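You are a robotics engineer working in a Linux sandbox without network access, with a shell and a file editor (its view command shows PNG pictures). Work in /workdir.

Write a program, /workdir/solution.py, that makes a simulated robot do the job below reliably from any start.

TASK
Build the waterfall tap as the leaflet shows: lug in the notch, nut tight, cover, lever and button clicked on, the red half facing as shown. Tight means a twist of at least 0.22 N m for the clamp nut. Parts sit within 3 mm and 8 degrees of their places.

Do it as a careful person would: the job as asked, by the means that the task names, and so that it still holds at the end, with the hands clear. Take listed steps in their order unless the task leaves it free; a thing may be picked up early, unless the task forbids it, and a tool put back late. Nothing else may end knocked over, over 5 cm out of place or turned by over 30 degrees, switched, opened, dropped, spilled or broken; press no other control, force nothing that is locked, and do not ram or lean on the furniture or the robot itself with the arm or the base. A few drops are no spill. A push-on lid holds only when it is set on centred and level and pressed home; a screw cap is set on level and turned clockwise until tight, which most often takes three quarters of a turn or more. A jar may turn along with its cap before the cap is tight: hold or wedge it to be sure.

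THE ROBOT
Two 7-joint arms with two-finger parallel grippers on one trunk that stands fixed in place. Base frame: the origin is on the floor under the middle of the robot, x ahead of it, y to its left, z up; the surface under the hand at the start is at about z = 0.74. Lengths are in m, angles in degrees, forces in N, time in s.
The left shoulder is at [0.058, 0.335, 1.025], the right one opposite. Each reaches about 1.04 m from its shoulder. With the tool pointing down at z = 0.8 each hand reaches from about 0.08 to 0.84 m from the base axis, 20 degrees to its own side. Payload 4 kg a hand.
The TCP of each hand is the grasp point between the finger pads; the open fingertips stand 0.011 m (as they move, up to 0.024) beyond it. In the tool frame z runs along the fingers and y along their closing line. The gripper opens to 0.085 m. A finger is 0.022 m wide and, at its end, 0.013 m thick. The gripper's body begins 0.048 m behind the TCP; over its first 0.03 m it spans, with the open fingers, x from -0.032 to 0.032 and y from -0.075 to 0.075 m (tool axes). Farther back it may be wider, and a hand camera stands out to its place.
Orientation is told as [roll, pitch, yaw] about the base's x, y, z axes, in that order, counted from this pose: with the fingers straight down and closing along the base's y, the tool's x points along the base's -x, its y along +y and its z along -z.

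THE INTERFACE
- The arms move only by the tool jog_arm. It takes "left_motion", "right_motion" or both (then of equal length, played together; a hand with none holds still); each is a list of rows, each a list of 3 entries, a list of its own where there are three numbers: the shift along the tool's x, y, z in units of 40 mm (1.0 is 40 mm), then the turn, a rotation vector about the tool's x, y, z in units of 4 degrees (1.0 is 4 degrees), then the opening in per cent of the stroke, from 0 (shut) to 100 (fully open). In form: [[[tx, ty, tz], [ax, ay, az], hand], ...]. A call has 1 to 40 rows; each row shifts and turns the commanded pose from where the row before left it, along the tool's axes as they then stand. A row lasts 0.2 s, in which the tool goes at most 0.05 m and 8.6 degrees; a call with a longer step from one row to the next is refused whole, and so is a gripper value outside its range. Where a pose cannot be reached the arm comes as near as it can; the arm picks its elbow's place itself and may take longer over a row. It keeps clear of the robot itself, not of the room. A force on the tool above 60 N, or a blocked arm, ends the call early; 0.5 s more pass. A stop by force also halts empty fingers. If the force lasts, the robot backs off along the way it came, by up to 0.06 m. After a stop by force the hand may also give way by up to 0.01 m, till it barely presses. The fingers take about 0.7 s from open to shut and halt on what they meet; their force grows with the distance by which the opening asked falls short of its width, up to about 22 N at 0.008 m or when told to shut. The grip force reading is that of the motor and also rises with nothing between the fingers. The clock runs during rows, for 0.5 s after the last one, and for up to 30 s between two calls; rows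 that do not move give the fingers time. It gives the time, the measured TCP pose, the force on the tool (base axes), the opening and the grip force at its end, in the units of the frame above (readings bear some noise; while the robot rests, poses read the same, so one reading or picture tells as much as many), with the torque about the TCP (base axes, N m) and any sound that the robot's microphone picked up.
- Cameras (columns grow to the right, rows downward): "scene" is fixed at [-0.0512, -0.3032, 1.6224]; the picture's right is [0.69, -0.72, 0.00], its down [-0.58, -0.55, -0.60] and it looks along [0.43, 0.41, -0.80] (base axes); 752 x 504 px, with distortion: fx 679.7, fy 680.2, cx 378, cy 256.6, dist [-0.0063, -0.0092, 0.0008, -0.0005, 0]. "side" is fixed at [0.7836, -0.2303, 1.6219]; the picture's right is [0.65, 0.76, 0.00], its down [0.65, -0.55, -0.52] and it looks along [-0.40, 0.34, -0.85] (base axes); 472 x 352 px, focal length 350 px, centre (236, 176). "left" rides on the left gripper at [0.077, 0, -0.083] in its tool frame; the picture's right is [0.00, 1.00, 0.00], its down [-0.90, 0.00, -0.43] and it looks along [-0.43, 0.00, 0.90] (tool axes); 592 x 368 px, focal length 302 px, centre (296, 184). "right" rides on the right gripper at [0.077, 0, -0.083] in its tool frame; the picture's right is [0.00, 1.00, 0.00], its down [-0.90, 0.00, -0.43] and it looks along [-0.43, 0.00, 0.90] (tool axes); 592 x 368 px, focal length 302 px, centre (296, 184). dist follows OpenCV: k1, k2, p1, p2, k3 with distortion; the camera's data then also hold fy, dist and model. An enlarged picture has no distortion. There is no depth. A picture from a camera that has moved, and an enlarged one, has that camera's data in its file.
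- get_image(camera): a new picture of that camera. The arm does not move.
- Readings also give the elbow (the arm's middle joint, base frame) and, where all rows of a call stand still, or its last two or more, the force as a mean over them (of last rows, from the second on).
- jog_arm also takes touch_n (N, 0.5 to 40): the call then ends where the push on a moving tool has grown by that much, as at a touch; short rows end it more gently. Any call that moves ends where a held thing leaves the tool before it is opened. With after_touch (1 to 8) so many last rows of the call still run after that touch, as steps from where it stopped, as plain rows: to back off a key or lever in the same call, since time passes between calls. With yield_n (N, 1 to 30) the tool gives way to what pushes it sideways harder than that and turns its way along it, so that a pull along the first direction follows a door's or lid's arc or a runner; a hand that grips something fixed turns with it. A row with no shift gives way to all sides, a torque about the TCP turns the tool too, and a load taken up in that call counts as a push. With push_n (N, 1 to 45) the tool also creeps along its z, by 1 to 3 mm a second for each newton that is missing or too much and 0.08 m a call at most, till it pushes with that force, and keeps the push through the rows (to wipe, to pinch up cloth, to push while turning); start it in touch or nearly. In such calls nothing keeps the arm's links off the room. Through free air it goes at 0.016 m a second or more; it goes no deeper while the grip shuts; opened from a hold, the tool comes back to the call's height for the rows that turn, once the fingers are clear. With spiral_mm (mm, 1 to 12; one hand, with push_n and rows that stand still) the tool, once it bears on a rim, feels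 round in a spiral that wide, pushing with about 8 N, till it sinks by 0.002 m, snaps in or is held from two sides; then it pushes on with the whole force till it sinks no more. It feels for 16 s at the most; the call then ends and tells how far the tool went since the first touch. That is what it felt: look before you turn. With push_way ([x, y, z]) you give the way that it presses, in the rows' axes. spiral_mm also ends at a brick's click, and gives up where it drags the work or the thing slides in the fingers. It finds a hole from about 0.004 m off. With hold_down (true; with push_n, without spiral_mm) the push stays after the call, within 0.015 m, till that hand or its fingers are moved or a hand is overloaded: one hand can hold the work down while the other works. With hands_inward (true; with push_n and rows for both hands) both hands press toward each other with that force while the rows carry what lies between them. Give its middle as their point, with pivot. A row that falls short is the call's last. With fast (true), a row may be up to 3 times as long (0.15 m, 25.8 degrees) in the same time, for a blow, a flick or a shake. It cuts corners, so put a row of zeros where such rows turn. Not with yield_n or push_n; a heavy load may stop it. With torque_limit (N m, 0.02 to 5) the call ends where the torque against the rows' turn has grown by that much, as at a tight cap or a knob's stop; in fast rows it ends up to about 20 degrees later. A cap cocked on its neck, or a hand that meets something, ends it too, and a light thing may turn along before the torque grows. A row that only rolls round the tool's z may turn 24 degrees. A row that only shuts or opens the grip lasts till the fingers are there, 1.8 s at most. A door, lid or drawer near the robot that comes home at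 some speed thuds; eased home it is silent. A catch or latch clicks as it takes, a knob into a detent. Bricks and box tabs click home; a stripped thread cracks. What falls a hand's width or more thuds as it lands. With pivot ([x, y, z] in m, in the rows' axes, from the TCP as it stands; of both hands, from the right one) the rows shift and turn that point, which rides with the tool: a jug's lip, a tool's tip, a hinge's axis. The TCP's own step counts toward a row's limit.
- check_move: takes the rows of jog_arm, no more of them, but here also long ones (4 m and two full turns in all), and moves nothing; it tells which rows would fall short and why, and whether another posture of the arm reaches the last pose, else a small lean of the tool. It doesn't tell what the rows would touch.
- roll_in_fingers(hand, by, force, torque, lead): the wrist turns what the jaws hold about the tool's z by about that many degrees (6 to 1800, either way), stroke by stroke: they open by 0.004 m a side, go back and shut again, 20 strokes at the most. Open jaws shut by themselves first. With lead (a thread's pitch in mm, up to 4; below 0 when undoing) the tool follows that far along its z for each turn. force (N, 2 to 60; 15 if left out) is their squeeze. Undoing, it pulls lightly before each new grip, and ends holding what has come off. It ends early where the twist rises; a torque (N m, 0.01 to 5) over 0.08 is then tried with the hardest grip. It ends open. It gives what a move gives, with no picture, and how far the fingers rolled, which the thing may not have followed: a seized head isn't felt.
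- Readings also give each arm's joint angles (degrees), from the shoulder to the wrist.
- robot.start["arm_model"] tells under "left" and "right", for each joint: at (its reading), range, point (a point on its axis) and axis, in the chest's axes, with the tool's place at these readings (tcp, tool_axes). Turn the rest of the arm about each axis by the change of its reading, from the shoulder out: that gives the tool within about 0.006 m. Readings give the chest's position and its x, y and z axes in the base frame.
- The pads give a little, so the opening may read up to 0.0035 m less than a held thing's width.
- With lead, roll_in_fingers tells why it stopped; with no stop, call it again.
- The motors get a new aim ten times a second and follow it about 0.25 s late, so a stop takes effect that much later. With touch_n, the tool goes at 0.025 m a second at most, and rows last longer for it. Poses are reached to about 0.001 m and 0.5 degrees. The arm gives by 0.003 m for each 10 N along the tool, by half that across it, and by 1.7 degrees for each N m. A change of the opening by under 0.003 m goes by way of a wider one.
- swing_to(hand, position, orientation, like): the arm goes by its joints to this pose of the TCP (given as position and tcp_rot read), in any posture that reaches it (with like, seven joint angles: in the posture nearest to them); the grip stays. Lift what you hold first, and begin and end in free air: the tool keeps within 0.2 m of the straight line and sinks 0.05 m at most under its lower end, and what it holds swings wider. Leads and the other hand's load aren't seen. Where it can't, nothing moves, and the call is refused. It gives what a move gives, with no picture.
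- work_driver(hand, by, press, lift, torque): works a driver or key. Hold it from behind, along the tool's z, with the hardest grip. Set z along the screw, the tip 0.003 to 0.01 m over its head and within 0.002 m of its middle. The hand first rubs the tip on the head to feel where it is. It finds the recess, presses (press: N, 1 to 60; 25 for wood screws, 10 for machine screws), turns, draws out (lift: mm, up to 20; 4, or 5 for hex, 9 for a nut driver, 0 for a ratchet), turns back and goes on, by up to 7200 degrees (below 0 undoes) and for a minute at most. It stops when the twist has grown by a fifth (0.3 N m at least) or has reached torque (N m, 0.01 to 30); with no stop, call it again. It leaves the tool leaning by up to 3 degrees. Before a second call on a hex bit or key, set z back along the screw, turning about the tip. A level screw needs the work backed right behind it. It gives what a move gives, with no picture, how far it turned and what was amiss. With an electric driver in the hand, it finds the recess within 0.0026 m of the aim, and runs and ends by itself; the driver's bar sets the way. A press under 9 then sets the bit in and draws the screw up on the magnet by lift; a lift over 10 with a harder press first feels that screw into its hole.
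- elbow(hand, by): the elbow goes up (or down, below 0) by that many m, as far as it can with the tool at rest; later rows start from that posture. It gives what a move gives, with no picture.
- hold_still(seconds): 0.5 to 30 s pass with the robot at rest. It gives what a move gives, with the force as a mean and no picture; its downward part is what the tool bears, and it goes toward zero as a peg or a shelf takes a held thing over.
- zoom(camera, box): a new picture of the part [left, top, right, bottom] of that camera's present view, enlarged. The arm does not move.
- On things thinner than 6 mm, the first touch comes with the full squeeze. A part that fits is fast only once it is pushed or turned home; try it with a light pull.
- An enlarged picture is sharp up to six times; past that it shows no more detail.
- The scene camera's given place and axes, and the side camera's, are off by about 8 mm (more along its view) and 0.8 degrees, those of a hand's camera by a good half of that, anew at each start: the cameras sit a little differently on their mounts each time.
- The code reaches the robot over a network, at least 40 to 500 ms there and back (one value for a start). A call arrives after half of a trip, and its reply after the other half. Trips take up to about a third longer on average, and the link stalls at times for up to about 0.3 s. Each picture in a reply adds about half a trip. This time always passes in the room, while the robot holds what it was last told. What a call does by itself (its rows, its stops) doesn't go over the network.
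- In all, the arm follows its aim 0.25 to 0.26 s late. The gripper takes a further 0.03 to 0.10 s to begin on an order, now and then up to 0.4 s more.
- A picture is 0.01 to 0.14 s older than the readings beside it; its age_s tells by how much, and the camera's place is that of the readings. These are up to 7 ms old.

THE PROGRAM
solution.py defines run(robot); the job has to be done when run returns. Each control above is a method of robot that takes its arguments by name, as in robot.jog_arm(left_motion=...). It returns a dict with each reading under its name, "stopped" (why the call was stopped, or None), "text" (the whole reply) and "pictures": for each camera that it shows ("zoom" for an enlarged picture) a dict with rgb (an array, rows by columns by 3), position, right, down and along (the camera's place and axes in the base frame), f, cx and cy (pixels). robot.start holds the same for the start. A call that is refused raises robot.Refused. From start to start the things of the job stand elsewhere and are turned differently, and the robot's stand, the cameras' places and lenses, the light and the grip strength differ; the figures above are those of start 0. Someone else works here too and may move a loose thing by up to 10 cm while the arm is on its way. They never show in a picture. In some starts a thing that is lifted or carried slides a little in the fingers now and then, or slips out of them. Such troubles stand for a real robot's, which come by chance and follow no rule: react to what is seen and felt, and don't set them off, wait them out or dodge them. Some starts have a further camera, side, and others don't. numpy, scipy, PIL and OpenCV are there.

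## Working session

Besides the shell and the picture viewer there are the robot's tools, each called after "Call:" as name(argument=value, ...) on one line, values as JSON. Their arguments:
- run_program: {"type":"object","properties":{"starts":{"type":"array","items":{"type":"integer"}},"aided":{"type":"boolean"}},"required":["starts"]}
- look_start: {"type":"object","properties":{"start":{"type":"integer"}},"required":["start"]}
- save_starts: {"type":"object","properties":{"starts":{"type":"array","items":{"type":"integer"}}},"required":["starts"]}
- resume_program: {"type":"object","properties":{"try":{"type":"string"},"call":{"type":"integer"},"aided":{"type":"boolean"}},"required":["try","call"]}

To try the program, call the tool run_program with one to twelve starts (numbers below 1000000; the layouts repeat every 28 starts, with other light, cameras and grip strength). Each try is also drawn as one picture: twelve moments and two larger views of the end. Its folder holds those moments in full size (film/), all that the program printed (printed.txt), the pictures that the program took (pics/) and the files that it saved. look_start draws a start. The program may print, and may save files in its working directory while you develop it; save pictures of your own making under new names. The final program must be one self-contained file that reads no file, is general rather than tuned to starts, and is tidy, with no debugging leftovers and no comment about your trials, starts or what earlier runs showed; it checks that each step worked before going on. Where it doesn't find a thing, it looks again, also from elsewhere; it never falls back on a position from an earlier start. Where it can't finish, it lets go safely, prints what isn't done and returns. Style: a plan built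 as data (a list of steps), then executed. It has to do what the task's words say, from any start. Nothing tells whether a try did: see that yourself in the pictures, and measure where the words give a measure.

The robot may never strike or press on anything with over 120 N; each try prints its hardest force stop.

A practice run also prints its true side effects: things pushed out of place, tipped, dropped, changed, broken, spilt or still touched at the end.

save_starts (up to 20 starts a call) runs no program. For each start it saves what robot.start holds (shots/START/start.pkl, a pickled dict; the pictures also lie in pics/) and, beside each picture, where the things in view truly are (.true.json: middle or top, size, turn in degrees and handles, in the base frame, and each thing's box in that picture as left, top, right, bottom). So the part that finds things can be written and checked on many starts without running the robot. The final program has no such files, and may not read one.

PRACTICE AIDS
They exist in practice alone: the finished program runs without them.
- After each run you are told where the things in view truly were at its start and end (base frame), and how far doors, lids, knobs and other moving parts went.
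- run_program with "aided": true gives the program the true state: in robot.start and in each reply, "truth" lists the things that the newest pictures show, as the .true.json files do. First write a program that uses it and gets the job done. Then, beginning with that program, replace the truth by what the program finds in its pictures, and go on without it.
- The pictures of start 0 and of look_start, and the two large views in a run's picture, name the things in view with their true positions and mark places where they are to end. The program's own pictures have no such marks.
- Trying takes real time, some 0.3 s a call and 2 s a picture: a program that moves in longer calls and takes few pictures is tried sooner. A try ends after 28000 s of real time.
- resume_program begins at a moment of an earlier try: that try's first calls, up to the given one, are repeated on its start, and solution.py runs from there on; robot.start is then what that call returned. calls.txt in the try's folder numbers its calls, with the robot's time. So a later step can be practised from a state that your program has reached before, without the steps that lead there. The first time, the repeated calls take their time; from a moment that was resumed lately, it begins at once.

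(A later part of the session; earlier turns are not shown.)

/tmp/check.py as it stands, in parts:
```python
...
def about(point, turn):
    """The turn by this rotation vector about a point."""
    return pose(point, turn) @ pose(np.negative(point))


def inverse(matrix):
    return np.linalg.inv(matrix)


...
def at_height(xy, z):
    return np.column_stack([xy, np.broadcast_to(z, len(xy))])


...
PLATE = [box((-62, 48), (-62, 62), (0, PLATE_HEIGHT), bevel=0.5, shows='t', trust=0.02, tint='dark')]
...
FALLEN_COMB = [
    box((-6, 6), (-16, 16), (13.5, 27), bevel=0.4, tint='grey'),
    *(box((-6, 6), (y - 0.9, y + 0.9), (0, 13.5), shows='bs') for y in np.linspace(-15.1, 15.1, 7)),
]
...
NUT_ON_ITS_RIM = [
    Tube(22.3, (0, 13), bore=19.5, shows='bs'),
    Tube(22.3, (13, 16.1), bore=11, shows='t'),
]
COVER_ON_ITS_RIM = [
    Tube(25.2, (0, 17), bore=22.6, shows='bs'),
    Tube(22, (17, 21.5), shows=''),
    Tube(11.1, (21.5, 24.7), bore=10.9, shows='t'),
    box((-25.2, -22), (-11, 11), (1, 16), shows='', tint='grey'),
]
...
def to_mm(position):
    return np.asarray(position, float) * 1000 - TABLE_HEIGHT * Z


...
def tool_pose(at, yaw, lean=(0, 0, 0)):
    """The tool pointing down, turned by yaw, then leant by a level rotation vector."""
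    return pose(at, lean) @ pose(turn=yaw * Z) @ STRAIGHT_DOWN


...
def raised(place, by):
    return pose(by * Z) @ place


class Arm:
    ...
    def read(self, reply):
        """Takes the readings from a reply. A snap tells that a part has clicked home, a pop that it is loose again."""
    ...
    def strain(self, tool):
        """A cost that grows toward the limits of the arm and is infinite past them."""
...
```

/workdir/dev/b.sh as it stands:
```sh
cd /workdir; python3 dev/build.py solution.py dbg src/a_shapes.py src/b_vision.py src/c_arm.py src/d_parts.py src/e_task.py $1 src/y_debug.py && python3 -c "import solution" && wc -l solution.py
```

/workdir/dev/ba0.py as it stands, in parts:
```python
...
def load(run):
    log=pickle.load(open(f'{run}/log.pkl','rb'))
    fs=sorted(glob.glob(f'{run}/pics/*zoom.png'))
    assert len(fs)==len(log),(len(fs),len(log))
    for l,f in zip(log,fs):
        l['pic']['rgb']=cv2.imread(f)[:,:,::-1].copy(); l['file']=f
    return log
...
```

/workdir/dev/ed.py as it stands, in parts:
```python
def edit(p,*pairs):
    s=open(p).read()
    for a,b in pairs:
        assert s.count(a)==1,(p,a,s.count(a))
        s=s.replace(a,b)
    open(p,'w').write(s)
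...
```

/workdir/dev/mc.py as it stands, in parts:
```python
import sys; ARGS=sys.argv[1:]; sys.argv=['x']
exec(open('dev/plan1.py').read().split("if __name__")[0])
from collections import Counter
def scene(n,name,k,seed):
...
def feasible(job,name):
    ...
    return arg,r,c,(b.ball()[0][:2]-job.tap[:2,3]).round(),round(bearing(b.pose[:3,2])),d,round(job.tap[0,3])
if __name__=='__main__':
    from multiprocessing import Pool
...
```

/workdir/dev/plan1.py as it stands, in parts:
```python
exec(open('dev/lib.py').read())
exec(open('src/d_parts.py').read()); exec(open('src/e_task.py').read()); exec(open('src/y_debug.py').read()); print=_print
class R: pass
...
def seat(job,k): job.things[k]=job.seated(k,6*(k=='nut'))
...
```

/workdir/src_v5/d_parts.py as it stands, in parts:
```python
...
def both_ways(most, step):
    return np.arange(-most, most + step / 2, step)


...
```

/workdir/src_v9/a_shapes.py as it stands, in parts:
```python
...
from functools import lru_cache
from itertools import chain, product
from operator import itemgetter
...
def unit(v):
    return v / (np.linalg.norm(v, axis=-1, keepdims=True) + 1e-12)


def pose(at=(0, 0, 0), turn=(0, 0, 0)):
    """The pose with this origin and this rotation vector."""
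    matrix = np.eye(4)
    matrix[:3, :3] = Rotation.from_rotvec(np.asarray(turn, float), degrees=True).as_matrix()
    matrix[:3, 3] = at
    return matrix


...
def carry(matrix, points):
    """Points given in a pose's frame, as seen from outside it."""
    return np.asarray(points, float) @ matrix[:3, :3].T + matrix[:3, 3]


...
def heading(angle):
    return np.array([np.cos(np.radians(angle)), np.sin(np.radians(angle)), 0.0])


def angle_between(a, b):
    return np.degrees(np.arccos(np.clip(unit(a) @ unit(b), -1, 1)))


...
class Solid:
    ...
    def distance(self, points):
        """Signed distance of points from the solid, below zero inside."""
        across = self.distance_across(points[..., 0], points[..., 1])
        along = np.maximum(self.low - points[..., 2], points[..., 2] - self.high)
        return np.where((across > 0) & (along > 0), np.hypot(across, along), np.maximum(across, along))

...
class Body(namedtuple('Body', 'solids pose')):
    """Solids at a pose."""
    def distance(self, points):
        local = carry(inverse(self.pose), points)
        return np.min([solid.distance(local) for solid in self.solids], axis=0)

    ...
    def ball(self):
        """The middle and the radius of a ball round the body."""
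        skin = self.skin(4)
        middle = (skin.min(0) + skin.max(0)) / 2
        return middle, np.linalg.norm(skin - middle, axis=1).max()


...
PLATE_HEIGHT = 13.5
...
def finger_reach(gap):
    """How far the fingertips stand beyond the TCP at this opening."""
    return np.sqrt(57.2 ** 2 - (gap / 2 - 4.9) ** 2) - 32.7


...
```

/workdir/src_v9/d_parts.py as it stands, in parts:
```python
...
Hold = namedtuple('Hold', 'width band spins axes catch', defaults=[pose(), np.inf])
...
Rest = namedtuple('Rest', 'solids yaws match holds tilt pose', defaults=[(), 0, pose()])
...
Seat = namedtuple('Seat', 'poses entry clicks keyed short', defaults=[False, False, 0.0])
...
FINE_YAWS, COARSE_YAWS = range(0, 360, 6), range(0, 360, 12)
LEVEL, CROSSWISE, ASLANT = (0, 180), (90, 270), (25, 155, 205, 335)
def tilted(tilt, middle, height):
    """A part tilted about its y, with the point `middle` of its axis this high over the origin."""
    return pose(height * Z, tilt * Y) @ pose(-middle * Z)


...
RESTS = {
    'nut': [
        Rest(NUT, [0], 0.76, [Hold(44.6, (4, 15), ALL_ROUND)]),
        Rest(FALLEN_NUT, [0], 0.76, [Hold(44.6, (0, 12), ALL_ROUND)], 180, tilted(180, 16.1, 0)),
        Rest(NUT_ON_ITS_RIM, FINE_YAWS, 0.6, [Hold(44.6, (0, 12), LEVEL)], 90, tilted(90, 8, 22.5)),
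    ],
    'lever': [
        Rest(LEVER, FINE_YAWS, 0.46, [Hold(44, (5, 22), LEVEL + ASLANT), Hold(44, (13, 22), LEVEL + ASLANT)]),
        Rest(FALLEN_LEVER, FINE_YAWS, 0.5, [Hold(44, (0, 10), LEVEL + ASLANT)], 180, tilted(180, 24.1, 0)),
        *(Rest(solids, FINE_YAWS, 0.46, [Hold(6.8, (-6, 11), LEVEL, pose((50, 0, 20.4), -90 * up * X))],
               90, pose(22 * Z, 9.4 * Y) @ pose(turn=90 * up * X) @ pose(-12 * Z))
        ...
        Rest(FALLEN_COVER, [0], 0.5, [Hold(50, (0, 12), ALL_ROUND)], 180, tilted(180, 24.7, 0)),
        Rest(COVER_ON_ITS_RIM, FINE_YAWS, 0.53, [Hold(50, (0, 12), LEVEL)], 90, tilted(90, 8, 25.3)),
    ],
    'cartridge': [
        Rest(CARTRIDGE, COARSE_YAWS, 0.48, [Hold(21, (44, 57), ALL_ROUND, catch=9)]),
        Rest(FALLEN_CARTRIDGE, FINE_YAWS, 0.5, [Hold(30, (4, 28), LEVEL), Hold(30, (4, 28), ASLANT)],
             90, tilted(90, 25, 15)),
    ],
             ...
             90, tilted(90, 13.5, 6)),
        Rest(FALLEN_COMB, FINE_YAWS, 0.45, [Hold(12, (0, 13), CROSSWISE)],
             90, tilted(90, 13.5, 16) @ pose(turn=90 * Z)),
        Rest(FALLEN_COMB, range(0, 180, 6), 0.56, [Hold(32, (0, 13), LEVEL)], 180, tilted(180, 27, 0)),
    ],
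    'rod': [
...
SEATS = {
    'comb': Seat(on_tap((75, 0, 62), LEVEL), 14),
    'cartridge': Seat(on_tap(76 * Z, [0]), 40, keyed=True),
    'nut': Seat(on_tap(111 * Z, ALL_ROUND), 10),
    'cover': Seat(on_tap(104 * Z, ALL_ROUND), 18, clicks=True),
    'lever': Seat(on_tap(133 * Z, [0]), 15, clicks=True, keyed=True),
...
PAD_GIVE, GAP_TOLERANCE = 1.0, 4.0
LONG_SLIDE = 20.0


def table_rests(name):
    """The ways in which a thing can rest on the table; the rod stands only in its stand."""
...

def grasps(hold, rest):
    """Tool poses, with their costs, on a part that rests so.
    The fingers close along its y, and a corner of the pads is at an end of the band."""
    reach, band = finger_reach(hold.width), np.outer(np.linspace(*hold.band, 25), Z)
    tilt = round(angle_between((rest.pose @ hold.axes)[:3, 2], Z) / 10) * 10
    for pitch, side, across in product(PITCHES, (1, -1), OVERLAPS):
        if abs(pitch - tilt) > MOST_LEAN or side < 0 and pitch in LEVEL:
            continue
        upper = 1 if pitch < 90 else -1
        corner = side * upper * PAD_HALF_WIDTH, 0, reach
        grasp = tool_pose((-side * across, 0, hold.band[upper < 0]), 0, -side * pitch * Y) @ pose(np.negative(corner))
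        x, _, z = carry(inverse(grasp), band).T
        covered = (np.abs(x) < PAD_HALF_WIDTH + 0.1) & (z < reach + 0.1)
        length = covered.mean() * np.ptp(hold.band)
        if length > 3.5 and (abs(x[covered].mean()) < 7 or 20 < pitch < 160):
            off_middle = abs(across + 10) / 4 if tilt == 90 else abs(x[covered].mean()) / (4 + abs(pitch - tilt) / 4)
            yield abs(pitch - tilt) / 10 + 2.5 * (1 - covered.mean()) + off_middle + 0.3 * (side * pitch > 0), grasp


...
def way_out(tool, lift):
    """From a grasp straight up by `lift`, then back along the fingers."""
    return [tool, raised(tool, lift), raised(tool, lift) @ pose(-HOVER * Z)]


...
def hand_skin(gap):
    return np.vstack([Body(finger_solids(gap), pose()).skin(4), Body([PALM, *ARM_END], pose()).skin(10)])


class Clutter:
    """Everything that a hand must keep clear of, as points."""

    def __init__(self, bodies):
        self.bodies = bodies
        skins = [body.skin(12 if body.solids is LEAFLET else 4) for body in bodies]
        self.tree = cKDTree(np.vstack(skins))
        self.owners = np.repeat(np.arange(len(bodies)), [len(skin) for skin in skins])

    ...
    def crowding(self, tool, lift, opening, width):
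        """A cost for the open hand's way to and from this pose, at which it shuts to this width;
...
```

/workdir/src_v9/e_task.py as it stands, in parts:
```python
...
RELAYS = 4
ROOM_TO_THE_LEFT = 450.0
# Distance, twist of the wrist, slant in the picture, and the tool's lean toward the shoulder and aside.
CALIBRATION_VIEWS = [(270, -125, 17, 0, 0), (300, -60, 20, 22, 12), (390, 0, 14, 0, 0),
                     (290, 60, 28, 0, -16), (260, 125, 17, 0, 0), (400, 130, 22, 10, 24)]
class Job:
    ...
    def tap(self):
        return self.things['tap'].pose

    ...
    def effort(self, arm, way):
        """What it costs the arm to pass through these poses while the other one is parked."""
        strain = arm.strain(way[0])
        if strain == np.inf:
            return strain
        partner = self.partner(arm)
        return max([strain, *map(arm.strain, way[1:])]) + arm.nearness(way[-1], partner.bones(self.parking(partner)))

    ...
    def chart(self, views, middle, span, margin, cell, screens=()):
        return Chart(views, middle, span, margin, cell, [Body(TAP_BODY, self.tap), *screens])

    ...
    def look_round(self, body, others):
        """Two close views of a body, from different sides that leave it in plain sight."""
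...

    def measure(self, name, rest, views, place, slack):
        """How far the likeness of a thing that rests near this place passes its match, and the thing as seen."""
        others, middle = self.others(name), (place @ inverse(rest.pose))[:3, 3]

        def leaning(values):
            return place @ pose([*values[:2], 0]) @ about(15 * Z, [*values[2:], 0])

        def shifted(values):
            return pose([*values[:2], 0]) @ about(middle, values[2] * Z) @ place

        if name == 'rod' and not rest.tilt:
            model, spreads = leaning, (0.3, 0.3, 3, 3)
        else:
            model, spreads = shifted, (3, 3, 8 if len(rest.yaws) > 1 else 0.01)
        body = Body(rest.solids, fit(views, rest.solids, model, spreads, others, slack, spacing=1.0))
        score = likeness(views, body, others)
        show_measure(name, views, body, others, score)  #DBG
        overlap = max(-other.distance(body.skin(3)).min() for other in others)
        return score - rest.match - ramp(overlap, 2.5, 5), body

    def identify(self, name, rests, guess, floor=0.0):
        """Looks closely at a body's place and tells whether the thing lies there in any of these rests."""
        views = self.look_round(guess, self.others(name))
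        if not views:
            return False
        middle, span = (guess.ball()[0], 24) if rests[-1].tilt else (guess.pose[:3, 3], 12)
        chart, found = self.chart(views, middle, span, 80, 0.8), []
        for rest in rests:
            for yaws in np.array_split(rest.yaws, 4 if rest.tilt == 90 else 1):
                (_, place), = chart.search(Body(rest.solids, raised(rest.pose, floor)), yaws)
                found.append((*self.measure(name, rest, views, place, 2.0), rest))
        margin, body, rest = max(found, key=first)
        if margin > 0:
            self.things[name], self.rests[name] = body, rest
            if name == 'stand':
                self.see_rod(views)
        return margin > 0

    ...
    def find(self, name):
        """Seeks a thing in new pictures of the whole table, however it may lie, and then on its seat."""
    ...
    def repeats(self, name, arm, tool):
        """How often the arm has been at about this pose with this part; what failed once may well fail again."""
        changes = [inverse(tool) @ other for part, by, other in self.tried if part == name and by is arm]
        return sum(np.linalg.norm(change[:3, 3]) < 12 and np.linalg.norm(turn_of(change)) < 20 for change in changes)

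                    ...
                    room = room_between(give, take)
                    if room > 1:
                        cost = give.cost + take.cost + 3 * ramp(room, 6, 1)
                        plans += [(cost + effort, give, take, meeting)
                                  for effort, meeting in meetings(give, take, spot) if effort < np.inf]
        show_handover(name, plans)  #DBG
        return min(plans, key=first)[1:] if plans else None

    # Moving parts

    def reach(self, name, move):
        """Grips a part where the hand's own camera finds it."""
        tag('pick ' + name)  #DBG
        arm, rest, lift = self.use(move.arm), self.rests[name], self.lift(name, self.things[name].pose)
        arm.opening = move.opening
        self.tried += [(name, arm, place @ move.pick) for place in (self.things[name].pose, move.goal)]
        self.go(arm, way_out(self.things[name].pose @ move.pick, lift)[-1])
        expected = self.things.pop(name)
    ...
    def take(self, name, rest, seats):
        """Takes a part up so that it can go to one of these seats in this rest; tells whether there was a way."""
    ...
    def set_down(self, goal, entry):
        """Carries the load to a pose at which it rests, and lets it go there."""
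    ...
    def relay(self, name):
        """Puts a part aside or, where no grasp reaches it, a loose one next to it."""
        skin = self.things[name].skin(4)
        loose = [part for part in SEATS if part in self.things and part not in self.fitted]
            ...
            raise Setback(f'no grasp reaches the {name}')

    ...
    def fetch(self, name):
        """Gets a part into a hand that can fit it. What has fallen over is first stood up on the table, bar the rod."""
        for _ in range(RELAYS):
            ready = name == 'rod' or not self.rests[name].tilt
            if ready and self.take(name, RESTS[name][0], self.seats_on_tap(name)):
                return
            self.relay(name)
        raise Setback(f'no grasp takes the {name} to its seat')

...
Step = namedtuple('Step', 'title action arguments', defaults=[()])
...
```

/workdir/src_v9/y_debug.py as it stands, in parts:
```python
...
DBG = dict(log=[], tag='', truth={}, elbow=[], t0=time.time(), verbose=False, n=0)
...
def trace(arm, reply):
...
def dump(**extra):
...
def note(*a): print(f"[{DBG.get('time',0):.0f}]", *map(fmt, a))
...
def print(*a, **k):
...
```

```bash
cd /workdir; export OMP_NUM_THREADS=1 OPENBLAS_NUM_THREADS=1; cat > /tmp/e1.py <<'E'
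exec(open('dev/ed.py').read())
edit('src/d_parts.py',
("LONG_SLIDE = 20.0\n", "LONG_SLIDE = 20.0\nPUSH_GAP, PUSH_LENGTHS = 4.0, np.arange(6.0, 73.0, 6.0)\nPUSH_PITCHES = (0, 25, -25, 40, -40, 52, -52)\n"),
("class Clutter:", '''def pushers(body, way):
    """Poses, with their costs, at which the shut fingers stand ready to push a body this way:
    with their tips on its own floor, or high enough to pass over the tap's plate."""
    heights = body.skin(4)[:, 2]
    hand, tip = hand_skin(0), finger_reach(0) * Z
    levels = [level for level in (heights.min() + 3, PLATE_HEIGHT + 4) if heights.min() < level < heights.max() - 5]
    for level, pitch, yaw in product(levels, PUSH_PITCHES, range(0, 360, 30)):
        tool = tool_pose(body.ball()[0], yaw, pitch * heading(yaw + 90)) @ pose(-tip)
        tool = raised(tool, level - carry(tool, hand)[:, 2].min())
        fingers = carry(tool, hand[hand[:, 2] > -30])
        back = next(back for back in count(10, 2) if body.distance(fingers - back * way).min() > PUSH_GAP)
        yield abs(pitch) / 25 + (level - heights.min()) / 10, pose(-back * way) @ tool


class Clutter:'''))
edit('src/a_shapes.py',("from itertools import chain, product","from itertools import chain, count, product, takewhile"))
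edit('src/e_task.py',
("    # Moving parts\n", '''    def pushes(self, name, way):
        """The shifts by which a part can go this way, each with the room that it gains round and over it.
        It must meet nothing, and come no nearer to the table's front edge than the spout's end."""
        body, others, outward = self.things[name], self.others(name), self.tap[:3, 0]
        skin, foot = body.skin(4), body.ball()[0] * [1, 1, 0]

        def passable(shift):
            inside = (foot + shift - self.tap[:3, 3]) @ outward < SPOUT_LENGTH or shift @ outward < 0
            return inside and min(other.distance(skin + shift).min() for other in others) > -1.5

        def room(at):
            return sum(min(most, *(other.distance(at + z * Z) for other in others)) for z, most in ((8, 50), (65, 100)))

        return [(room(foot + shift) - room(foot), shift) for shift in takewhile(passable, np.outer(PUSH_LENGTHS, way))]

    def plan_push(self, name):
        """The best arm, and the ends of its stroke, with which to push a part into the open; None if there is none."""
        body, hand = self.things[name], hand_skin(0)
        everything, clutter = Clutter(self.others()), Clutter(self.others(name))
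        options = [(way, self.pushes(name, way)) for way in map(heading, range(0, 360, 20))]
        best = 0.0, None
        for way, pushes in sorted(options, key=lambda option: -max(map(first, option[1]), default=0)):
            most = max(map(first, pushes), default=0)
            for cost, start in pushers(body, way) if most > best[0] else ():
                efforts = [self.effort(arm, way_out(start, 16)) + 5 * self.repeats(name, arm, start) for arm in self.arms]
                arm, cost = self.arms[np.argmin(efforts)], cost + min(efforts)
                if most - cost > best[0]:
                    cost += everything.crowding(start, 16, 0, 0)
                for gain, shift in pushes if most - cost > best[0] else ():
                    end = pose(shift + PUSH_GAP * way) @ start
                    if clutter.room(end, hand) < 2.5 or arm.strain(end) == np.inf:
                        break
                    best = max(best, (gain - cost, (arm, start, end)), key=first)
        note('push', name, best[0], *([best[1][0].side, best[1][1], best[1][2][:3, 3] - best[1][1][:3, 3]] if best[1] else []))  #DBG
        return best[1]

    # Moving parts
'''),
("ROOM_TO_THE_LEFT = 450.0\n","ROOM_TO_THE_LEFT = 450.0\nSPOUT_LENGTH = 123.0\n"))
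E
python3 /tmp/e1.py
cat > dev/mc2.py <<'E'
import sys; A2=sys.argv[1:]
exec(open('dev/mc.py').read().split("if __name__")[0].replace('exec(open(\'dev/plan1.py\').read().split("','')) if False else None
src=open('dev/mc.py').read(); exec(src[:src.index("if __name__=='__main__':")])
globals()['note']=lambda *a:None
def two(arg):
    n,name,k,seed=arg; job=scene(*arg); b=job.things[name]; sk=b.skin(3); t0=time.time()
    out=f"{arg} {(b.ball()[0][:2]-job.tap[:2,3]).round()}"
    for q in SEATS:
        if q==name: break
        job.fitted.add(q)
    gone=[q for q in SEATS if q!=name and q not in job.fitted and job.things[q].distance(sk).min()<80 and q!='rod']
    for q in gone: del job.things[q]
    out+=f' aside {gone}'
    for i in range(4):
        r,c=feasible(job,name)
        if r is not None: return out+f' OK{i} {time.time()-t0:.0f}s'
        if i==3: break
        p=job.plan_push(name)
        if not p: break
        arm,a,e=p; d=e[:3,3]-a[:3,3]; d=d-PUSH_GAP*unit(d)
        out+=f' | {arm.side[0]} lean {angle_between(a[:3,2],-Z):.0f} by {d[:2].round()}'
        job.things[name]=Body(b.solids,pose(d)@job.things[name].pose)
    return out+f' FAIL {time.time()-t0:.0f}s'
if __name__=='__main__':
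    from multiprocessing import Pool
    jobs=[o[0] for p in A2[0].split(',') for o in pickle.load(open(f'dev/mc_{p}.pkl','rb')) if o[1] is None]
    for o in Pool(2).imap(two,jobs): print(o,flush=True)
E
sed -i 2d dev/mc2.py; timeout 550 python3 dev/mc2.py cartridge,comb,cover
```

```text
(0, 'cartridge', 1, 56) [-92.  -1.] aside ['cover'] FAIL 104s
(4, 'cartridge', 1, 32) [-100.   -5.] aside ['nut'] FAIL 51s
(4, 'cartridge', 1, 60) [-115.   28.] aside ['nut'] | l lean 0 by [11.  4.] FAIL 169s
(22, 'cartridge', 1, 22) [-137.   93.] aside [] | l lean 0 by [  5. -30.] OK1 10s
(22, 'cartridge', 1, 50) [-108.   41.] aside ['lever'] FAIL 40s
(6, 'comb', 0, 34) [-86. -31.] aside ['cover'] | l lean 25 by [-36.   0.] OK1 80s
(0, 'comb', 1, 56) [-112.   10.] aside ['cover'] FAIL 57s
(2, 'comb', 1, 58) [ 2. 79.] aside [] | l lean 52 by [36. 62.] OK1 11s
(4, 'comb', 1, 32) [-70. -37.] aside ['cover'] FAIL 77s
(6, 'comb', 1, 6) [-98. -30.] aside ['cover'] FAIL 58s
(8, 'comb', 1, 8) [-82.  36.] aside ['cartridge', 'nut'] | l lean 52 by [-7. 41.] OK1 31s
(8, 'comb', 1, 64) [-110.  -54.] aside ['cartridge', 'nut'] OK0 1s
(12, 'comb', 1, 68) [-73.   2.] aside ['nut'] FAIL 83s
(16, 'comb', 1, 72) [-109.   -0.] aside ['button'] | l lean 52 by [-7. 41.] OK1 55s
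(17, 'comb', 1, 73) [-101.   69.] aside [] | l lean 0 by [-17.   6.] OK1 22s
(20, 'comb', 1, 20) [ 3. 87.] aside [] | l lean 52 by [36. 62.] OK1 24s
(20, 'comb', 1, 48) [-106.   22.] aside ['nut', 'lever'] FAIL 83s
(22, 'comb', 1, 78) [-102.  -21.] aside ['cartridge', 'lever'] FAIL 84s
(24, 'comb', 1, 52) [-134.  -17.] aside ['cartridge', 'button'] FAIL 32s
```

```bash
cd /workdir; pkill -f dev/mc2.py; export OMP_NUM_THREADS=1 OPENBLAS_NUM_THREADS=1; cat > /tmp/e2.py <<'E'
exec(open('dev/ed.py').read())
edit('src/d_parts.py',
("""        Rest(NUT_ON_ITS_RIM, FINE_YAWS, 0.6, [Hold(44.6, (0, 12), LEVEL)], 90, tilted(90, 8, 22.5)),
""","""        Rest(NUT_ON_ITS_RIM, FINE_YAWS, 0.6,
             [Hold(44.6, (0, 12), LEVEL), Hold(16.1, (-9, 9), LEVEL, pose((-14, 0, 8), -90 * X))],
             90, tilted(90, 8, 22.5)),
"""),
("""        Rest(COVER_ON_ITS_RIM, FINE_YAWS, 0.53, [Hold(50, (0, 12), LEVEL)], 90, tilted(90, 8, 25.3)),
""","""        Rest(COVER_ON_ITS_RIM, FINE_YAWS, 0.53,
             [Hold(50, (0, 12), LEVEL), Hold(24.7, (-9, 9), LEVEL, pose((-9, 0, 12.4), -90 * X))],
             90, tilted(90, 8, 25.3)),
"""),
("""[Hold(30, (4, 28), LEVEL), Hold(30, (4, 28), ASLANT)],
             90, tilted(90, 25, 15)),""","""
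             [Hold(30, (4, 28), LEVEL), Hold(30, (4, 28), ASLANT), Hold(21, (44, 57), LEVEL + ASLANT, catch=9),
              Hold(71.3, (-9, 9), LEVEL, pose(35.6 * Z, -90 * X))],
             90, tilted(90, 25, 15)),"""),
("FINE_YAWS, 0.5, \n","FINE_YAWS, 0.5,\n"),
("""        Rest(FALLEN_COMB, FINE_YAWS, 0.45, [Hold(12, (0, 13), CROSSWISE)],
""","""        Rest(FALLEN_COMB, FINE_YAWS, 0.45,
             [Hold(12, (0, 13), CROSSWISE), Hold(27, (-6, 6), CROSSWISE, pose(13.5 * Z, -90 * Y))],
"""),
("""        Rest(FALLEN_COMB, range(0, 180, 6), 0.56, [Hold(32, (0, 13), LEVEL)], 180, tilted(180, 27, 0)),
""","""        Rest(FALLEN_COMB, range(0, 180, 6), 0.56, [Hold(32, (0, 13), LEVEL), Hold(12, (0, 13), CROSSWISE)],
             180, tilted(180, 27, 0)),
"""))
E
python3 /tmp/e2.py
cat > dev/mc3.py <<'E'
import sys; A2=sys.argv[1:]
src=open('dev/mc.py').read(); exec(src[:src.index("if __name__=='__main__':")])
def two(arg):
    n,name,k,seed=arg; job=scene(*arg); b=job.things[name]; sk=b.skin(3); t0=time.time()
    out=f"{arg} {'near' if seed%4==0 else 'home'} {(b.ball()[0][:2]-job.tap[:2,3]).round()} tap {job.tap[0,3]:.0f}"
    for q in SEATS:
        if q==name: break
        job.fitted.add(q)
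    gone=[q for q in SEATS if q!=name and q not in job.fitted and job.things[q].distance(sk).min()<80 and q!='rod']
    for q in gone: del job.things[q]
    r,c=feasible(job,name)
    return arg,r,out+f' {r} {c} {time.time()-t0:.0f}s'
if __name__=='__main__':
    from multiprocessing import Pool
    jobs=[o[0] for p in A2[0].split(',') for o in pickle.load(open(f'dev/mc_{p}.pkl','rb')) if o[1] is None]
    res=[]
    for o in Pool(2).imap(two,jobs): print(o[2],flush=True); res.append(o)
    pickle.dump(res,open('dev/mc_left.pkl','wb'))
E
timeout 550 python3 dev/mc3.py cartridge,comb,cover
```

```text
(0, 'cartridge', 1, 56) near [-92.  -1.] tap 455 None {'room': 194, 'arm': 82} 7s
(4, 'cartridge', 1, 32) near [-100.   -5.] tap 405 None {'room': 149, 'arm': 127} 5s
(4, 'cartridge', 1, 60) near [-115.   28.] tap 405 None {'room': 149, 'arm': 127} 4s
(22, 'cartridge', 1, 22) home [-137.   93.] tap 405 3 0.0 3s
(22, 'cartridge', 1, 50) home [-108.   41.] tap 405 None {'room': 147, 'arm': 129} 7s
(6, 'comb', 0, 34) home [-86. -31.] tap 555 None {'room': 242, 'arm': 34} 5s
(0, 'comb', 1, 56) near [-112.   10.] tap 455 None {'room': 92, 'arm': 38} 2s
(2, 'comb', 1, 58) home [ 2. 79.] tap 504 None {'room': 100, 'arm': 30} 4s
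(4, 'comb', 1, 32) near [-70. -37.] tap 405 None {'room': 88, 'arm': 42} 4s
(6, 'comb', 1, 6) home [-98. -30.] tap 555 None {'room': 112, 'arm': 18} 3s
(8, 'comb', 1, 8) near [-82.  36.] tap 405 None {'room': 82, 'arm': 48} 3s
(8, 'comb', 1, 64) near [-110.  -54.] tap 405 1 3.0980617775897406 1s
(12, 'comb', 1, 68) near [-73.   2.] tap 404 None {'room': 93, 'arm': 37} 3s
(16, 'comb', 1, 72) near [-109.   -0.] tap 655 None {'room': 124, 'arm': 6} 3s
(17, 'comb', 1, 73) home [-101.   69.] tap 455 None {'room': 100, 'arm': 30} 3s
(20, 'comb', 1, 20) near [ 3. 87.] tap 405 None {'room': 106, 'arm': 24} 3s
(20, 'comb', 1, 48) near [-106.   22.] tap 405 None {'room': 88, 'arm': 42} 3s
(22, 'comb', 1, 78) home [-102.  -21.] tap 405 None {'room': 88, 'arm': 42} 2s
(24, 'comb', 1, 52) near [-134.  -17.] tap 455 None {'room': 82, 'arm': 48} 2s
(3, 'comb', 2, 31) home [148. 329.] tap 405 1 0.3 1s
(4, 'comb', 2, 60) near [-105.  -21.] tap 405 None {'room': 71, 'arm': 41} 3s
(6, 'comb', 2, 34) home [-160.   10.] tap 555 1 1.6999999999999997 1s
(7, 'comb', 2, 35) home [15. 94.] tap 455 None {'room': 92, 'arm': 20} 2s
(7, 'comb', 2, 63) home [-89.  58.] tap 455 1 0.0 2s
(8, 'comb', 2, 36) near [-83. -47.] tap 405 1 0.0 1s
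(8, 'comb', 2, 64) near [-5. 74.] tap 405 1 2.25 2s
(13, 'comb', 2, 13) home [-56. -67.] tap 455 None {'room': 88, 'arm': 24} 2s
(15, 'comb', 2, 71) home [129. -19.] tap 505 1 0.3 1s
(16, 'comb', 2, 16) near [-86.   1.] tap 655 None {'room': 100, 'arm': 12} 2s
(24, 'comb', 2, 52) near [-67.  43.] tap 455 None {'room': 85, 'arm': 27} 2s
(24, 'comb', 2, 80) near [-79.  74.] tap 455 0 0.0 0s
(0, 'comb', 3, 28) near [-85.  81.] tap 455 1 0.3 2s
(2, 'comb', 3, 2) home [-1. 90.] tap 504 1 5.066173217163391 3s
(4, 'comb', 3, 4) near [-105.   39.] tap 405 None {'room': 142, 'arm': 62} 3s
(6, 'comb', 3, 34) home [-99. -29.] tap 555 None {'room': 180, 'arm': 24} 5s
(13, 'comb', 3, 13) home [-80. -28.] tap 455 None {'room': 169, 'arm': 35} 4s
(16, 'comb', 3, 44) near [25. 86.] tap 655 1 0.3 1s
(17, 'comb', 3, 73) home [-92.  63.] tap 455 1 1.05 2s
(27, 'comb', 3, 55) home [ 53. 159.] tap 505 0 0.3 0s
(4, 'cover', 0, 32) near [-85. -20.] tap 405 None {'room': 1062, 'arm': 690} 29s
(20, 'cover', 0, 76) near [-77.   5.] tap 405 None {'room': 1092, 'arm': 660} 27s
(12, 'cover', 1, 12) near [-75.  24.] tap 404 None {'room': 846, 'arm': 330} 22s
(12, 'cover', 1, 68) near [-92.   3.] tap 404 None {'room': 789, 'arm': 387} 20s
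(0, 'cover', 2, 56) near [-88.  70.] tap 455 None {'room': 158, 'arm': 68} 4s
(8, 'cover', 2, 36) near [-98. -19.] tap 405 None {'room': 104, 'arm': 122} 3s
(12, 'cover', 2, 12) near [-81. -15.] tap 404 None {'room': 133, 'arm': 93} 4s
(16, 'cover', 2, 16) near [96. 47.] tap 655 None {'arm': 139, 'room': 87} 3s
(18, 'cover', 2, 18) home [-60. -80.] tap 555 1 0.0 1s
(20, 'cover', 2, 48) near [-29. -85.] tap 405 1 0.3 2s
(22, 'cover', 2, 22) home [ 15. -91.] tap 405 1 0.0 1s
(23, 'cover', 2, 23) home [-141.  -26.] tap 554 1 0.0 1s
(25, 'cover', 2, 25) home [-131.   68.] tap 455 1 0.0 2s
(27, 'cover', 2, 55) home [-120.  -35.] tap 505 1 3.0 2s
```

```bash
cd /workdir; python3 - <<'E'
import re
exec(open('dev/ed.py').read())
import shutil
shutil.copy('src_v9/e_task.py','src/e_task.py'); shutil.copy('src_v9/a_shapes.py','src/a_shapes.py')
s=open('src/d_parts.py').read()
s=s[:s.index('def pushers')]+s[s.index('class Clutter:'):]
s=s.replace("PUSH_GAP, PUSH_LENGTHS = 4.0, np.arange(6.0, 73.0, 6.0)\nPUSH_PITCHES = (0, 25, -25, 40, -40, 52, -52)\n","")
s=s.replace("""catch=9),
              Hold(71.3, (-9, 9), LEVEL, pose(35.6 * Z, -90 * X))],""","catch=9)],")
open('src/d_parts.py','w').write(s)
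E
diff -r src src_v9; python3 - <<'E'
import glob,re,pickle,numpy as np
SHORT = {'flow comb': 'comb', 'tap cartridge': 'cartridge', 'pop-up rod': 'rod', 'clamp nut': 'nut', 'dome cover': 'cover','mixer lever': 'lever', 'red and blue index button': 'button'}
for f in sorted(glob.glob('runs/0[234]*/trace.txt')):
    t=open(f).read()
    ev=re.findall(r'\[(\d+)\] (\w[\w ]*?) [lr] \[([^\]]*)\].*left the tool',t)
    if not ev: continue
    try: D=pickle.load(open(f.replace('trace.txt','log.pkl'),'rb'))
    except Exception: continue
    for tm,tag,at in ev:
        tm=int(tm); name=tag.split()[-1]; b=a=None
        for l in D['log']:
            for x in l['truth'] or []:
                if SHORT.get(x['name'])==name:
                    if l['time']<tm and l['tag'].startswith(('pick','find')): b=x
                    elif l['time']>tm+8 and a is None: a=x
        if a and b: print(f[5:-10],tag,'tool',at,'moved',(1000*(np.array(a['centre'])-b['centre'])).round(),'tilt',b['tilt'],a['tilt'])
        else: print(f[5:-10],tag,'tool',at,'no truth')
E
```

```text
diff -r src/d_parts.py src_v9/d_parts.py
42,44c42
<         Rest(NUT_ON_ITS_RIM, FINE_YAWS, 0.6,
<              [Hold(44.6, (0, 12), LEVEL), Hold(16.1, (-9, 9), LEVEL, pose((-14, 0, 8), -90 * X))],
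<              90, tilted(90, 8, 22.5)),
---
>         Rest(NUT_ON_ITS_RIM, FINE_YAWS, 0.6, [Hold(44.6, (0, 12), LEVEL)], 90, tilted(90, 8, 22.5)),
59,61c57
<         Rest(COVER_ON_ITS_RIM, FINE_YAWS, 0.53,
<              [Hold(50, (0, 12), LEVEL), Hold(24.7, (-9, 9), LEVEL, pose((-9, 0, 12.4), -90 * X))],
<              90, tilted(90, 8, 25.3)),
---
>         Rest(COVER_ON_ITS_RIM, FINE_YAWS, 0.53, [Hold(50, (0, 12), LEVEL)], 90, tilted(90, 8, 25.3)),
65,66c61
<         Rest(FALLEN_CARTRIDGE, FINE_YAWS, 0.5,
<              [Hold(30, (4, 28), LEVEL), Hold(30, (4, 28), ASLANT), Hold(21, (44, 57), LEVEL + ASLANT, catch=9)],
---
>         Rest(FALLEN_CARTRIDGE, FINE_YAWS, 0.5, [Hold(30, (4, 28), LEVEL), Hold(30, (4, 28), ASLANT)],
82,83c77
<         Rest(FALLEN_COMB, FINE_YAWS, 0.45,
<              [Hold(12, (0, 13), CROSSWISE), Hold(27, (-6, 6), CROSSWISE, pose(13.5 * Z, -90 * Y))],
---
>         Rest(FALLEN_COMB, FINE_YAWS, 0.45, [Hold(12, (0, 13), CROSSWISE)],
85,86c79
<         Rest(FALLEN_COMB, range(0, 180, 6), 0.56, [Hold(32, (0, 13), LEVEL), Hold(12, (0, 13), CROSSWISE)],
<              180, tilted(180, 27, 0)),
---
>         Rest(FALLEN_COMB, range(0, 180, 6), 0.56, [Hold(32, (0, 13), LEVEL)], 180, tilted(180, 27, 0)),
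024_start10 insert button tool 404.   20.9 210.8 moved [-11. 118.   0.] tilt 0 180
026_start23 insert lever tool 514.  -99.9 196.1 moved [  29. -110.    0.] tilt 0 0
028_start3 pick lever tool 496.5 106.1  47.7 moved [5. 1. 0.] tilt 0 0
028_start7 insert cartridge tool 469.9  72.4 208.5 moved [-31. -94. -21.] tilt 0 90
029_start29 pick cartridge tool 359.1 172.2 155.4 moved [ 28.  52. -18.] tilt 0 90
029_start30 pick nut tool 663.1 222.2 112.  moved [-2. -7.  0.] tilt 0 0
029_start36 pick nut tool 275.1 -86.1  43.4 moved [-1. -1.  0.] tilt 0 0
030_start41 hand over comb tool  407.5 -170.3  277.8 moved [-75.  48.   0.] tilt 90 90
030_start43 pick rod tool 577.7 306.9  32.4 moved [-4.  6.  0.] tilt 87 87
030_start45 pick nut tool 347.2 107.8 112.6 moved [ 2. -1.  0.] tilt 180 180
030_start46 pick rod tool 524.6 331.8  32.2 no truth
030_start47 pick lever tool  620.8 -213.1  170.  moved [ 98. -31.   0.] tilt 0 180
030_start47 pick cover tool 489.1 376.  119.4 moved [1. 1. 0.] tilt 180 180
030_start47 pick rod tool 619.4 254.   45.7 moved [-3. -3.  0.] tilt 87 87
030_start49 pick lever tool 494.2 -17.2 112.2 moved [-57.  11.   0.] tilt 0 0
030_start49 pick lever tool 457.5 -21.9 113.2 moved [3. 3. 0.] tilt 0 0
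030_start49 hand over cover tool  448.8 -138.8  300.4 moved [ 1. 91.  0.] tilt 180 180
030_start49 set down cover tool 424.4 -95.3 258.4 moved [-121.  702.    0.] tilt 180 180
030_start50 pick nut tool 363.5 153.5 111.5 moved [ 1. -1.  0.] tilt 0 0
030_start50 pick rod tool 406.  185.9  33.7 moved [-4.  4.  0.] tilt 87 87
031_start121 pick cover tool  429.6 -197.9   50.9 moved [ 3. -2.  0.] tilt 0 0
031_start121 pick cover tool  431.5 -203.1  110.2 moved [  8. -13.   0.] tilt 0 0
035_start140 pick lever tool  460.1 -221.8  113.2 moved [96. 29.  7.] tilt 0 90
036_start144 pick lever tool  542.2 -270.4  113.  moved [ 84. -40.   0.] tilt 0 180
036_start144 pick lever tool  442.8 -250.9  113.1 moved [24. 22.  0.] tilt 0 0
038_start147 pick nut tool 372.2 246.3  43.7 moved [-2.  1.  0.] tilt 0 0
039_start149 set down cover tool  459.2 -258.2  210.4 moved [69. -2.  0.] tilt 0 180
039_start160 pick nut tool 276.   42.1  43.5 moved [ 4. -3.  0.] tilt 0 0
039_start160 set down cover tool  447.1 -249.4  118.6 moved [ 95.  -3. -13.] tilt 90 0
041_start4 pick rod tool 423.4 254.4  31.5 moved [0. 0. 0.] tilt 87 87
041_start4 pick rod tool 421.8 255.1  31.9 moved [-2.  1.  0.] tilt 87 87
041_start4 pick rod tool 422.1 254.9  32.6 moved [0. 1. 0.] tilt 87 87
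```

```bash
cd /workdir; export OMP_NUM_THREADS=1 OPENBLAS_NUM_THREADS=1; cat > /tmp/e3.py <<'E'
exec(open('dev/ed.py').read())
edit('src/d_parts.py',
("def grasps(hold, rest):", '''def propped(body, plate):
    """The pose in which a body that reaches over the plate's edge comes to rest on that edge and the table."""
    middle, skin = body.ball()[0], body.skin(3)

    def rested(lean):
        turn = about(middle, [*lean, 0])
        points = carry(turn, skin)
        floor = PLATE_HEIGHT * (plate.distance(at_height(points[:, :2], 5)) < 0)
        rise = (floor - points[:, 2]).max()
        return rise + np.linalg.norm(lean) / 40, raised(turn @ body.pose, rise)

    return min(map(rested, product(both_ways(30, 2.5), repeat=2)), key=first)[1]


def grasps(hold, rest):'''))
edit('src/e_task.py',
('''    def measure(self, name, rest, views, place, slack):
        """How far the likeness of a thing that rests near this place passes its match, and the thing as seen."""
''','''    def measure(self, name, rest, views, place, slack, aslant=False):
        """How far the likeness of a thing that rests near this place passes its match, and the thing as seen."""
'''),
('''        if name == 'rod' and not rest.tilt:
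            model, spreads = leaning, (0.3, 0.3, 3, 3)
        else:
            model, spreads = shifted, (3, 3, 8 if len(rest.yaws) > 1 else 0.01)
''','''        def tipped(values):
            return pose(values[3] * Z) @ about(middle, [*values[4:], 0]) @ shifted(values)

        model, spreads = shifted, (3, 3, 8 if len(rest.yaws) > 1 else 0.01)
        if name == 'rod' and not rest.tilt:
            model, spreads = leaning, (0.3, 0.3, 3, 3)
        elif aslant:
            model, spreads = tipped, (*spreads, 1, 2, 2)
'''),
('''        chart, found = self.chart(views, middle, span, 80, 0.8), []
''','''        chart, plate, found = self.chart(views, middle, span, 80, 0.8), Body(PLATE, self.tap), []
'''),
('''                found.append((*self.measure(name, rest, views, place, 2.0), rest))
''','''                found.append((*self.measure(name, rest, views, place, 2.0), rest))
                if name in self.handled and plate.distance(Body(rest.solids, place).skin(3)).min() < -1:
                    place = propped(Body(rest.solids, place), plate)
                    found.append((*self.measure(name, rest, views, place, 5.0, aslant=True), rest))
'''),
("""            ready = name == 'rod' or not self.rests[name].tilt
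""","""            ready = name == 'rod' or angle_between(self.things[name].pose[:3, 2], Z) < 3
"""))
E
python3 /tmp/e3.py
cat > dev/h_lean.py <<'E'


def lean_on(job, name, k):
    rng = np.random.default_rng(int(job.tap[0, 3] * 1000 + job.robot.start['left_position'][0] * 1e6) + len(job.handled))
    if name not in job.things: job.find(name)
    rest = RESTS[name][k]
    skin = Body(rest.solids, rest.pose).skin(3); poses = []
    for _ in range(14):
        side = rng.choice([-1, 1]); turn = pose(turn=rng.uniform(0, 360) * Z)
        deep = (-side * carry(turn, skin)[:, 1]).max()
        off = rng.uniform(0.25, 0.7) * deep
        poses.append(job.tap @ pose((rng.uniform(-35, 25), side * (62 + off), PLATE_HEIGHT + 0.5)) @ turn @ rest.pose)
    seats = [Seat(poses, 16.0)]
    if not job.take(name, rest, seats): return print('Could not plan', name)
    move = job.load.move; job.set_down(move.goal, move.seat.entry)
    job.look_round(Body(rest.solids, move.goal), job.others(name))
    t = DBG['truth'][name]
    print('sim-test leant', name, k, 'tilt', t['tilt'], carry(inverse(job.tap), to_mm(t['centre'])).round())
def mend(job, name):
    note('MEND', name)
    if name not in job.things: job.find(name)
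    print('sim-test found', name, job.rests[name].tilt, round(angle_between(job.things[name].pose[:3, 2], Z)), 'true', DBG['truth'][name]['tilt'])
    for _ in range(2):
        if angle_between(job.things[name].pose[:3, 2], Z) > 3: job.relay(name)
    print('sim-test mended', name, job.rests[name].tilt, 'true', DBG['truth'][name]['tilt'])
_perform = perform
def perform(job, step):
    ok = _perform(job, step)
    return ok or step.title.startswith(('lean', 'mend'))
ATTEMPTS = 3
_plan = PLAN
_run0 = run
def run(robot):
    global PLAN
    cases = CASES[int(robot.start['left_position'][0] * 1e4) % len(CASES)]
    PLAN = _plan[:4] + [s for n, k in cases for s in (Step('lean ' + n, lean_on, [n, k]), Step('mend ' + n, mend, [n]))]
    _run0(robot)
CASES = [[('nut', 0), ('lever', 0), ('cover', 0), ('cartridge', 1), ('comb', 1)], [('cover', 1), ('nut', 1), ('lever', 1), ('cartridge', 0), ('rod', 1)]]
E
sh dev/b.sh dev/h_lean.py; python3 - <<'E'
import pickle
for n in range(28):
    s=pickle.load(open(f'shots/{n}/start.pkl','rb')); print(n,int(s['left_position'][0]*1e4)%2,end='; ')
T=pickle.load(open('dev/taps.pkl','rb')); print({n:T[n][0][:2,3].round().tolist() for n in T})
E
```

```text
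2014 solution.py
0 1; 1 1; 2 1; 3 1; 4 0; 5 1; 6 1; 7 0; 8 0; 9 0; 10 0; 11 1; 12 0; 13 0; 14 0; 15 0; 16 0; 17 0; 18 1; 19 0; 20 1; 21 1; 22 1; 23 1; 24 1; 25 1; 26 1; 27 0; {0: [455.0, 20.0], 1: [455.0, 19.0], 10: [404.0, 20.0], 16: [655.0, -80.0], 17: [455.0, -80.0], 19: [555.0, 20.0], 2: [504.0, 20.0], 22: [405.0, -80.0], 23: [554.0, 20.0], 3: [405.0, -30.0], 7: [455.0, 20.0], 8: [405.0, -130.0], 11: [455.0, 70.0], 12: [404.0, -80.0], 13: [455.0, -80.0], 14: [505.0, -30.0], 4: [405.0, -31.0], 5: [405.0, 20.0], 6: [555.0, 20.0], 9: [505.0, -80.0], 15: [505.0, 20.0], 18: [555.0, -81.0], 20: [405.0, -30.0], 21: [405.0, 69.0], 24: [455.0, -80.0], 25: [455.0, -80.0], 26: [455.0, -30.0], 27: [505.0, -130.0]}
```

Call:
run_program(starts=[9,23], aided=true)

```text
start 9: the program ran to its end; ended at 1358 s after 598 calls; force stops 0; side effects: none; picture: runs/048_start9/film.png
truly, at the start (base frame, m): flow comb middle [0.501, 0.126, 0.753], turned 78.0 degrees; tap cartridge middle [0.403, -0.014, 0.775], turned -180.0 degrees; pop-up rod middle [0.589, 0.133, 0.79], turned -64.0 degrees; clamp nut middle [0.363, 0.058, 0.748], turned -143.0 degrees; dome cover middle [0.428, -0.202, 0.753], turned 146.0 degrees; mixer lever middle [0.603, 0.022, 0.752], turned -147.0 degrees; red and blue index button middle [0.514, 0.036, 0.747], turned -40.0 degrees; rod stand middle [0.588, 0.134, 0.756], turned -64.0 degrees; leaflet middle [0.828, -0.2, 0.873], turned -72.0 degrees
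truly, at the end (base frame, m): flow comb middle [0.465, 0.14, 0.753], turned 60.0 degrees; tap cartridge middle [0.466, -0.25, 0.775], turned 89.0 degrees; pop-up rod middle [0.589, 0.133, 0.79], turned -64.0 degrees; clamp nut middle [0.544, -0.249, 0.748], turned 85.0 degrees; dome cover middle [0.505, -0.35, 0.753], turned -128.0 degrees; mixer lever middle [0.516, 0.003, 0.757], turned -45.0 degrees; red and blue index button middle [0.512, 0.038, 0.747], turned -39.0 degrees; rod stand middle [0.588, 0.134, 0.756], turned -64.0 degrees
sim-test leant nut 0 tilt 26 [-22. -74.  17.]
sim-test found nut 0 26 true 26
sim-test mended nut 0 true 0
sim-test leant lever 0 tilt 22 [-11. -83.  17.]
sim-test found lever 0 0 true 22
sim-test mended lever 0 true 22
sim-test leant cover 0 tilt 22 [-11.  78.  22.]
sim-test found cover 0 18 true 22
sim-test mended cover 0 true 0
sim-test leant cartridge 1 tilt 79 [-32.  79.  20.]
sim-test found cartridge 90 78 true 79
sim-test mended cartridge 0 true 0
sim-test leant comb 1 tilt 90 [-0. 86.  6.]
sim-test found comb 90 90 true 90
sim-test mended comb 0 true 0
sim 1357.6 real 1755 pictures 102 calls 498 max left elbow y 0.4433 swings 18 turn 0.4

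start 23: the program ran to its end; ended at 2645 s after 1021 calls; force stops 0; side effects: none; picture: runs/048_start23/film.png
truly, at the start (base frame, m): flow comb middle [0.506, 0.204, 0.753], turned 175.0 degrees; tap cartridge middle [0.686, -0.029, 0.775], turned 103.0 degrees; pop-up rod middle [0.566, 0.277, 0.79], turned -71.0 degrees; clamp nut middle [0.525, 0.105, 0.748], turned -143.0 degrees; dome cover middle [0.435, -0.026, 0.753], turned 30.0 degrees; mixer lever middle [0.493, -0.134, 0.752], turned 179.0 degrees; red and blue index button middle [0.56, -0.211, 0.747], turned 70.0 degrees; rod stand middle [0.565, 0.278, 0.756], turned -71.0 degrees
truly, at the end (base frame, m): flow comb middle [0.506, 0.204, 0.753], turned 175.0 degrees; tap cartridge middle [0.685, 0.026, 0.754], turned -171.0 degrees; pop-up rod middle [0.534, 0.117, 0.753], turned 178.0 degrees; clamp nut middle [0.595, -0.1, 0.748], turned -163.0 degrees; dome cover middle [0.593, 0.14, 0.753], turned 59.0 degrees; mixer lever middle [0.493, -0.134, 0.752], turned 179.0 degrees; red and blue index button middle [0.56, -0.211, 0.747], turned 70.0 degrees; leaflet middle [0.887, -0.103, 0.873], turned -94.0 degrees; rod stand middle [0.565, 0.278, 0.756], turned -71.0 degrees
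sim-test leant cover 1 tilt 154 [-17. -83.  18.]
sim-test found cover 0 18 true 154
sim-test mended cover 0 true 0
sim-test leant nut 1 tilt 157 [-9. 78. 15.]
sim-test found nut 180 158 true 157
Could not mend nut: the fingers missed the nut
sim-test found nut 180 180 true 180
Could not mend nut: the arm fell short
sim-test found nut 0 0 true 0
sim-test mended nut 0 true 0
Could not plan lever
sim-test found lever 0 0 true 0
sim-test mended lever 0 true 0
Could not lean cartridge: stopped in row 8 (right hand): the held thing left the tool; the commanded pose is now the measured one
Could not lean cartridge: the arm fell short
Could not lean cartridge: the arm fell short
Could not mend cartridge: the arm fell short
Could not mend cartridge: the arm fell short
sim-test found cartridge 90 90 true 90
Could not mend cartridge: the arm fell short
Could not lean rod: the arm fell short
sim-test leant rod 1 tilt 77 [ 21. -97.  12.]
sim-test found rod 90 87 true 77
Could not mend rod: the fingers missed the rod
sim-test found rod 90 87 true 77
Could not mend rod: the fingers missed the rod
sim-test found rod 90 87 true 77
Could not mend rod: the fingers missed the rod
sim 2644.5 real 3354 pictures 194 calls 829 max left elbow y 0.4283 swings 37 turn 0.6
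```

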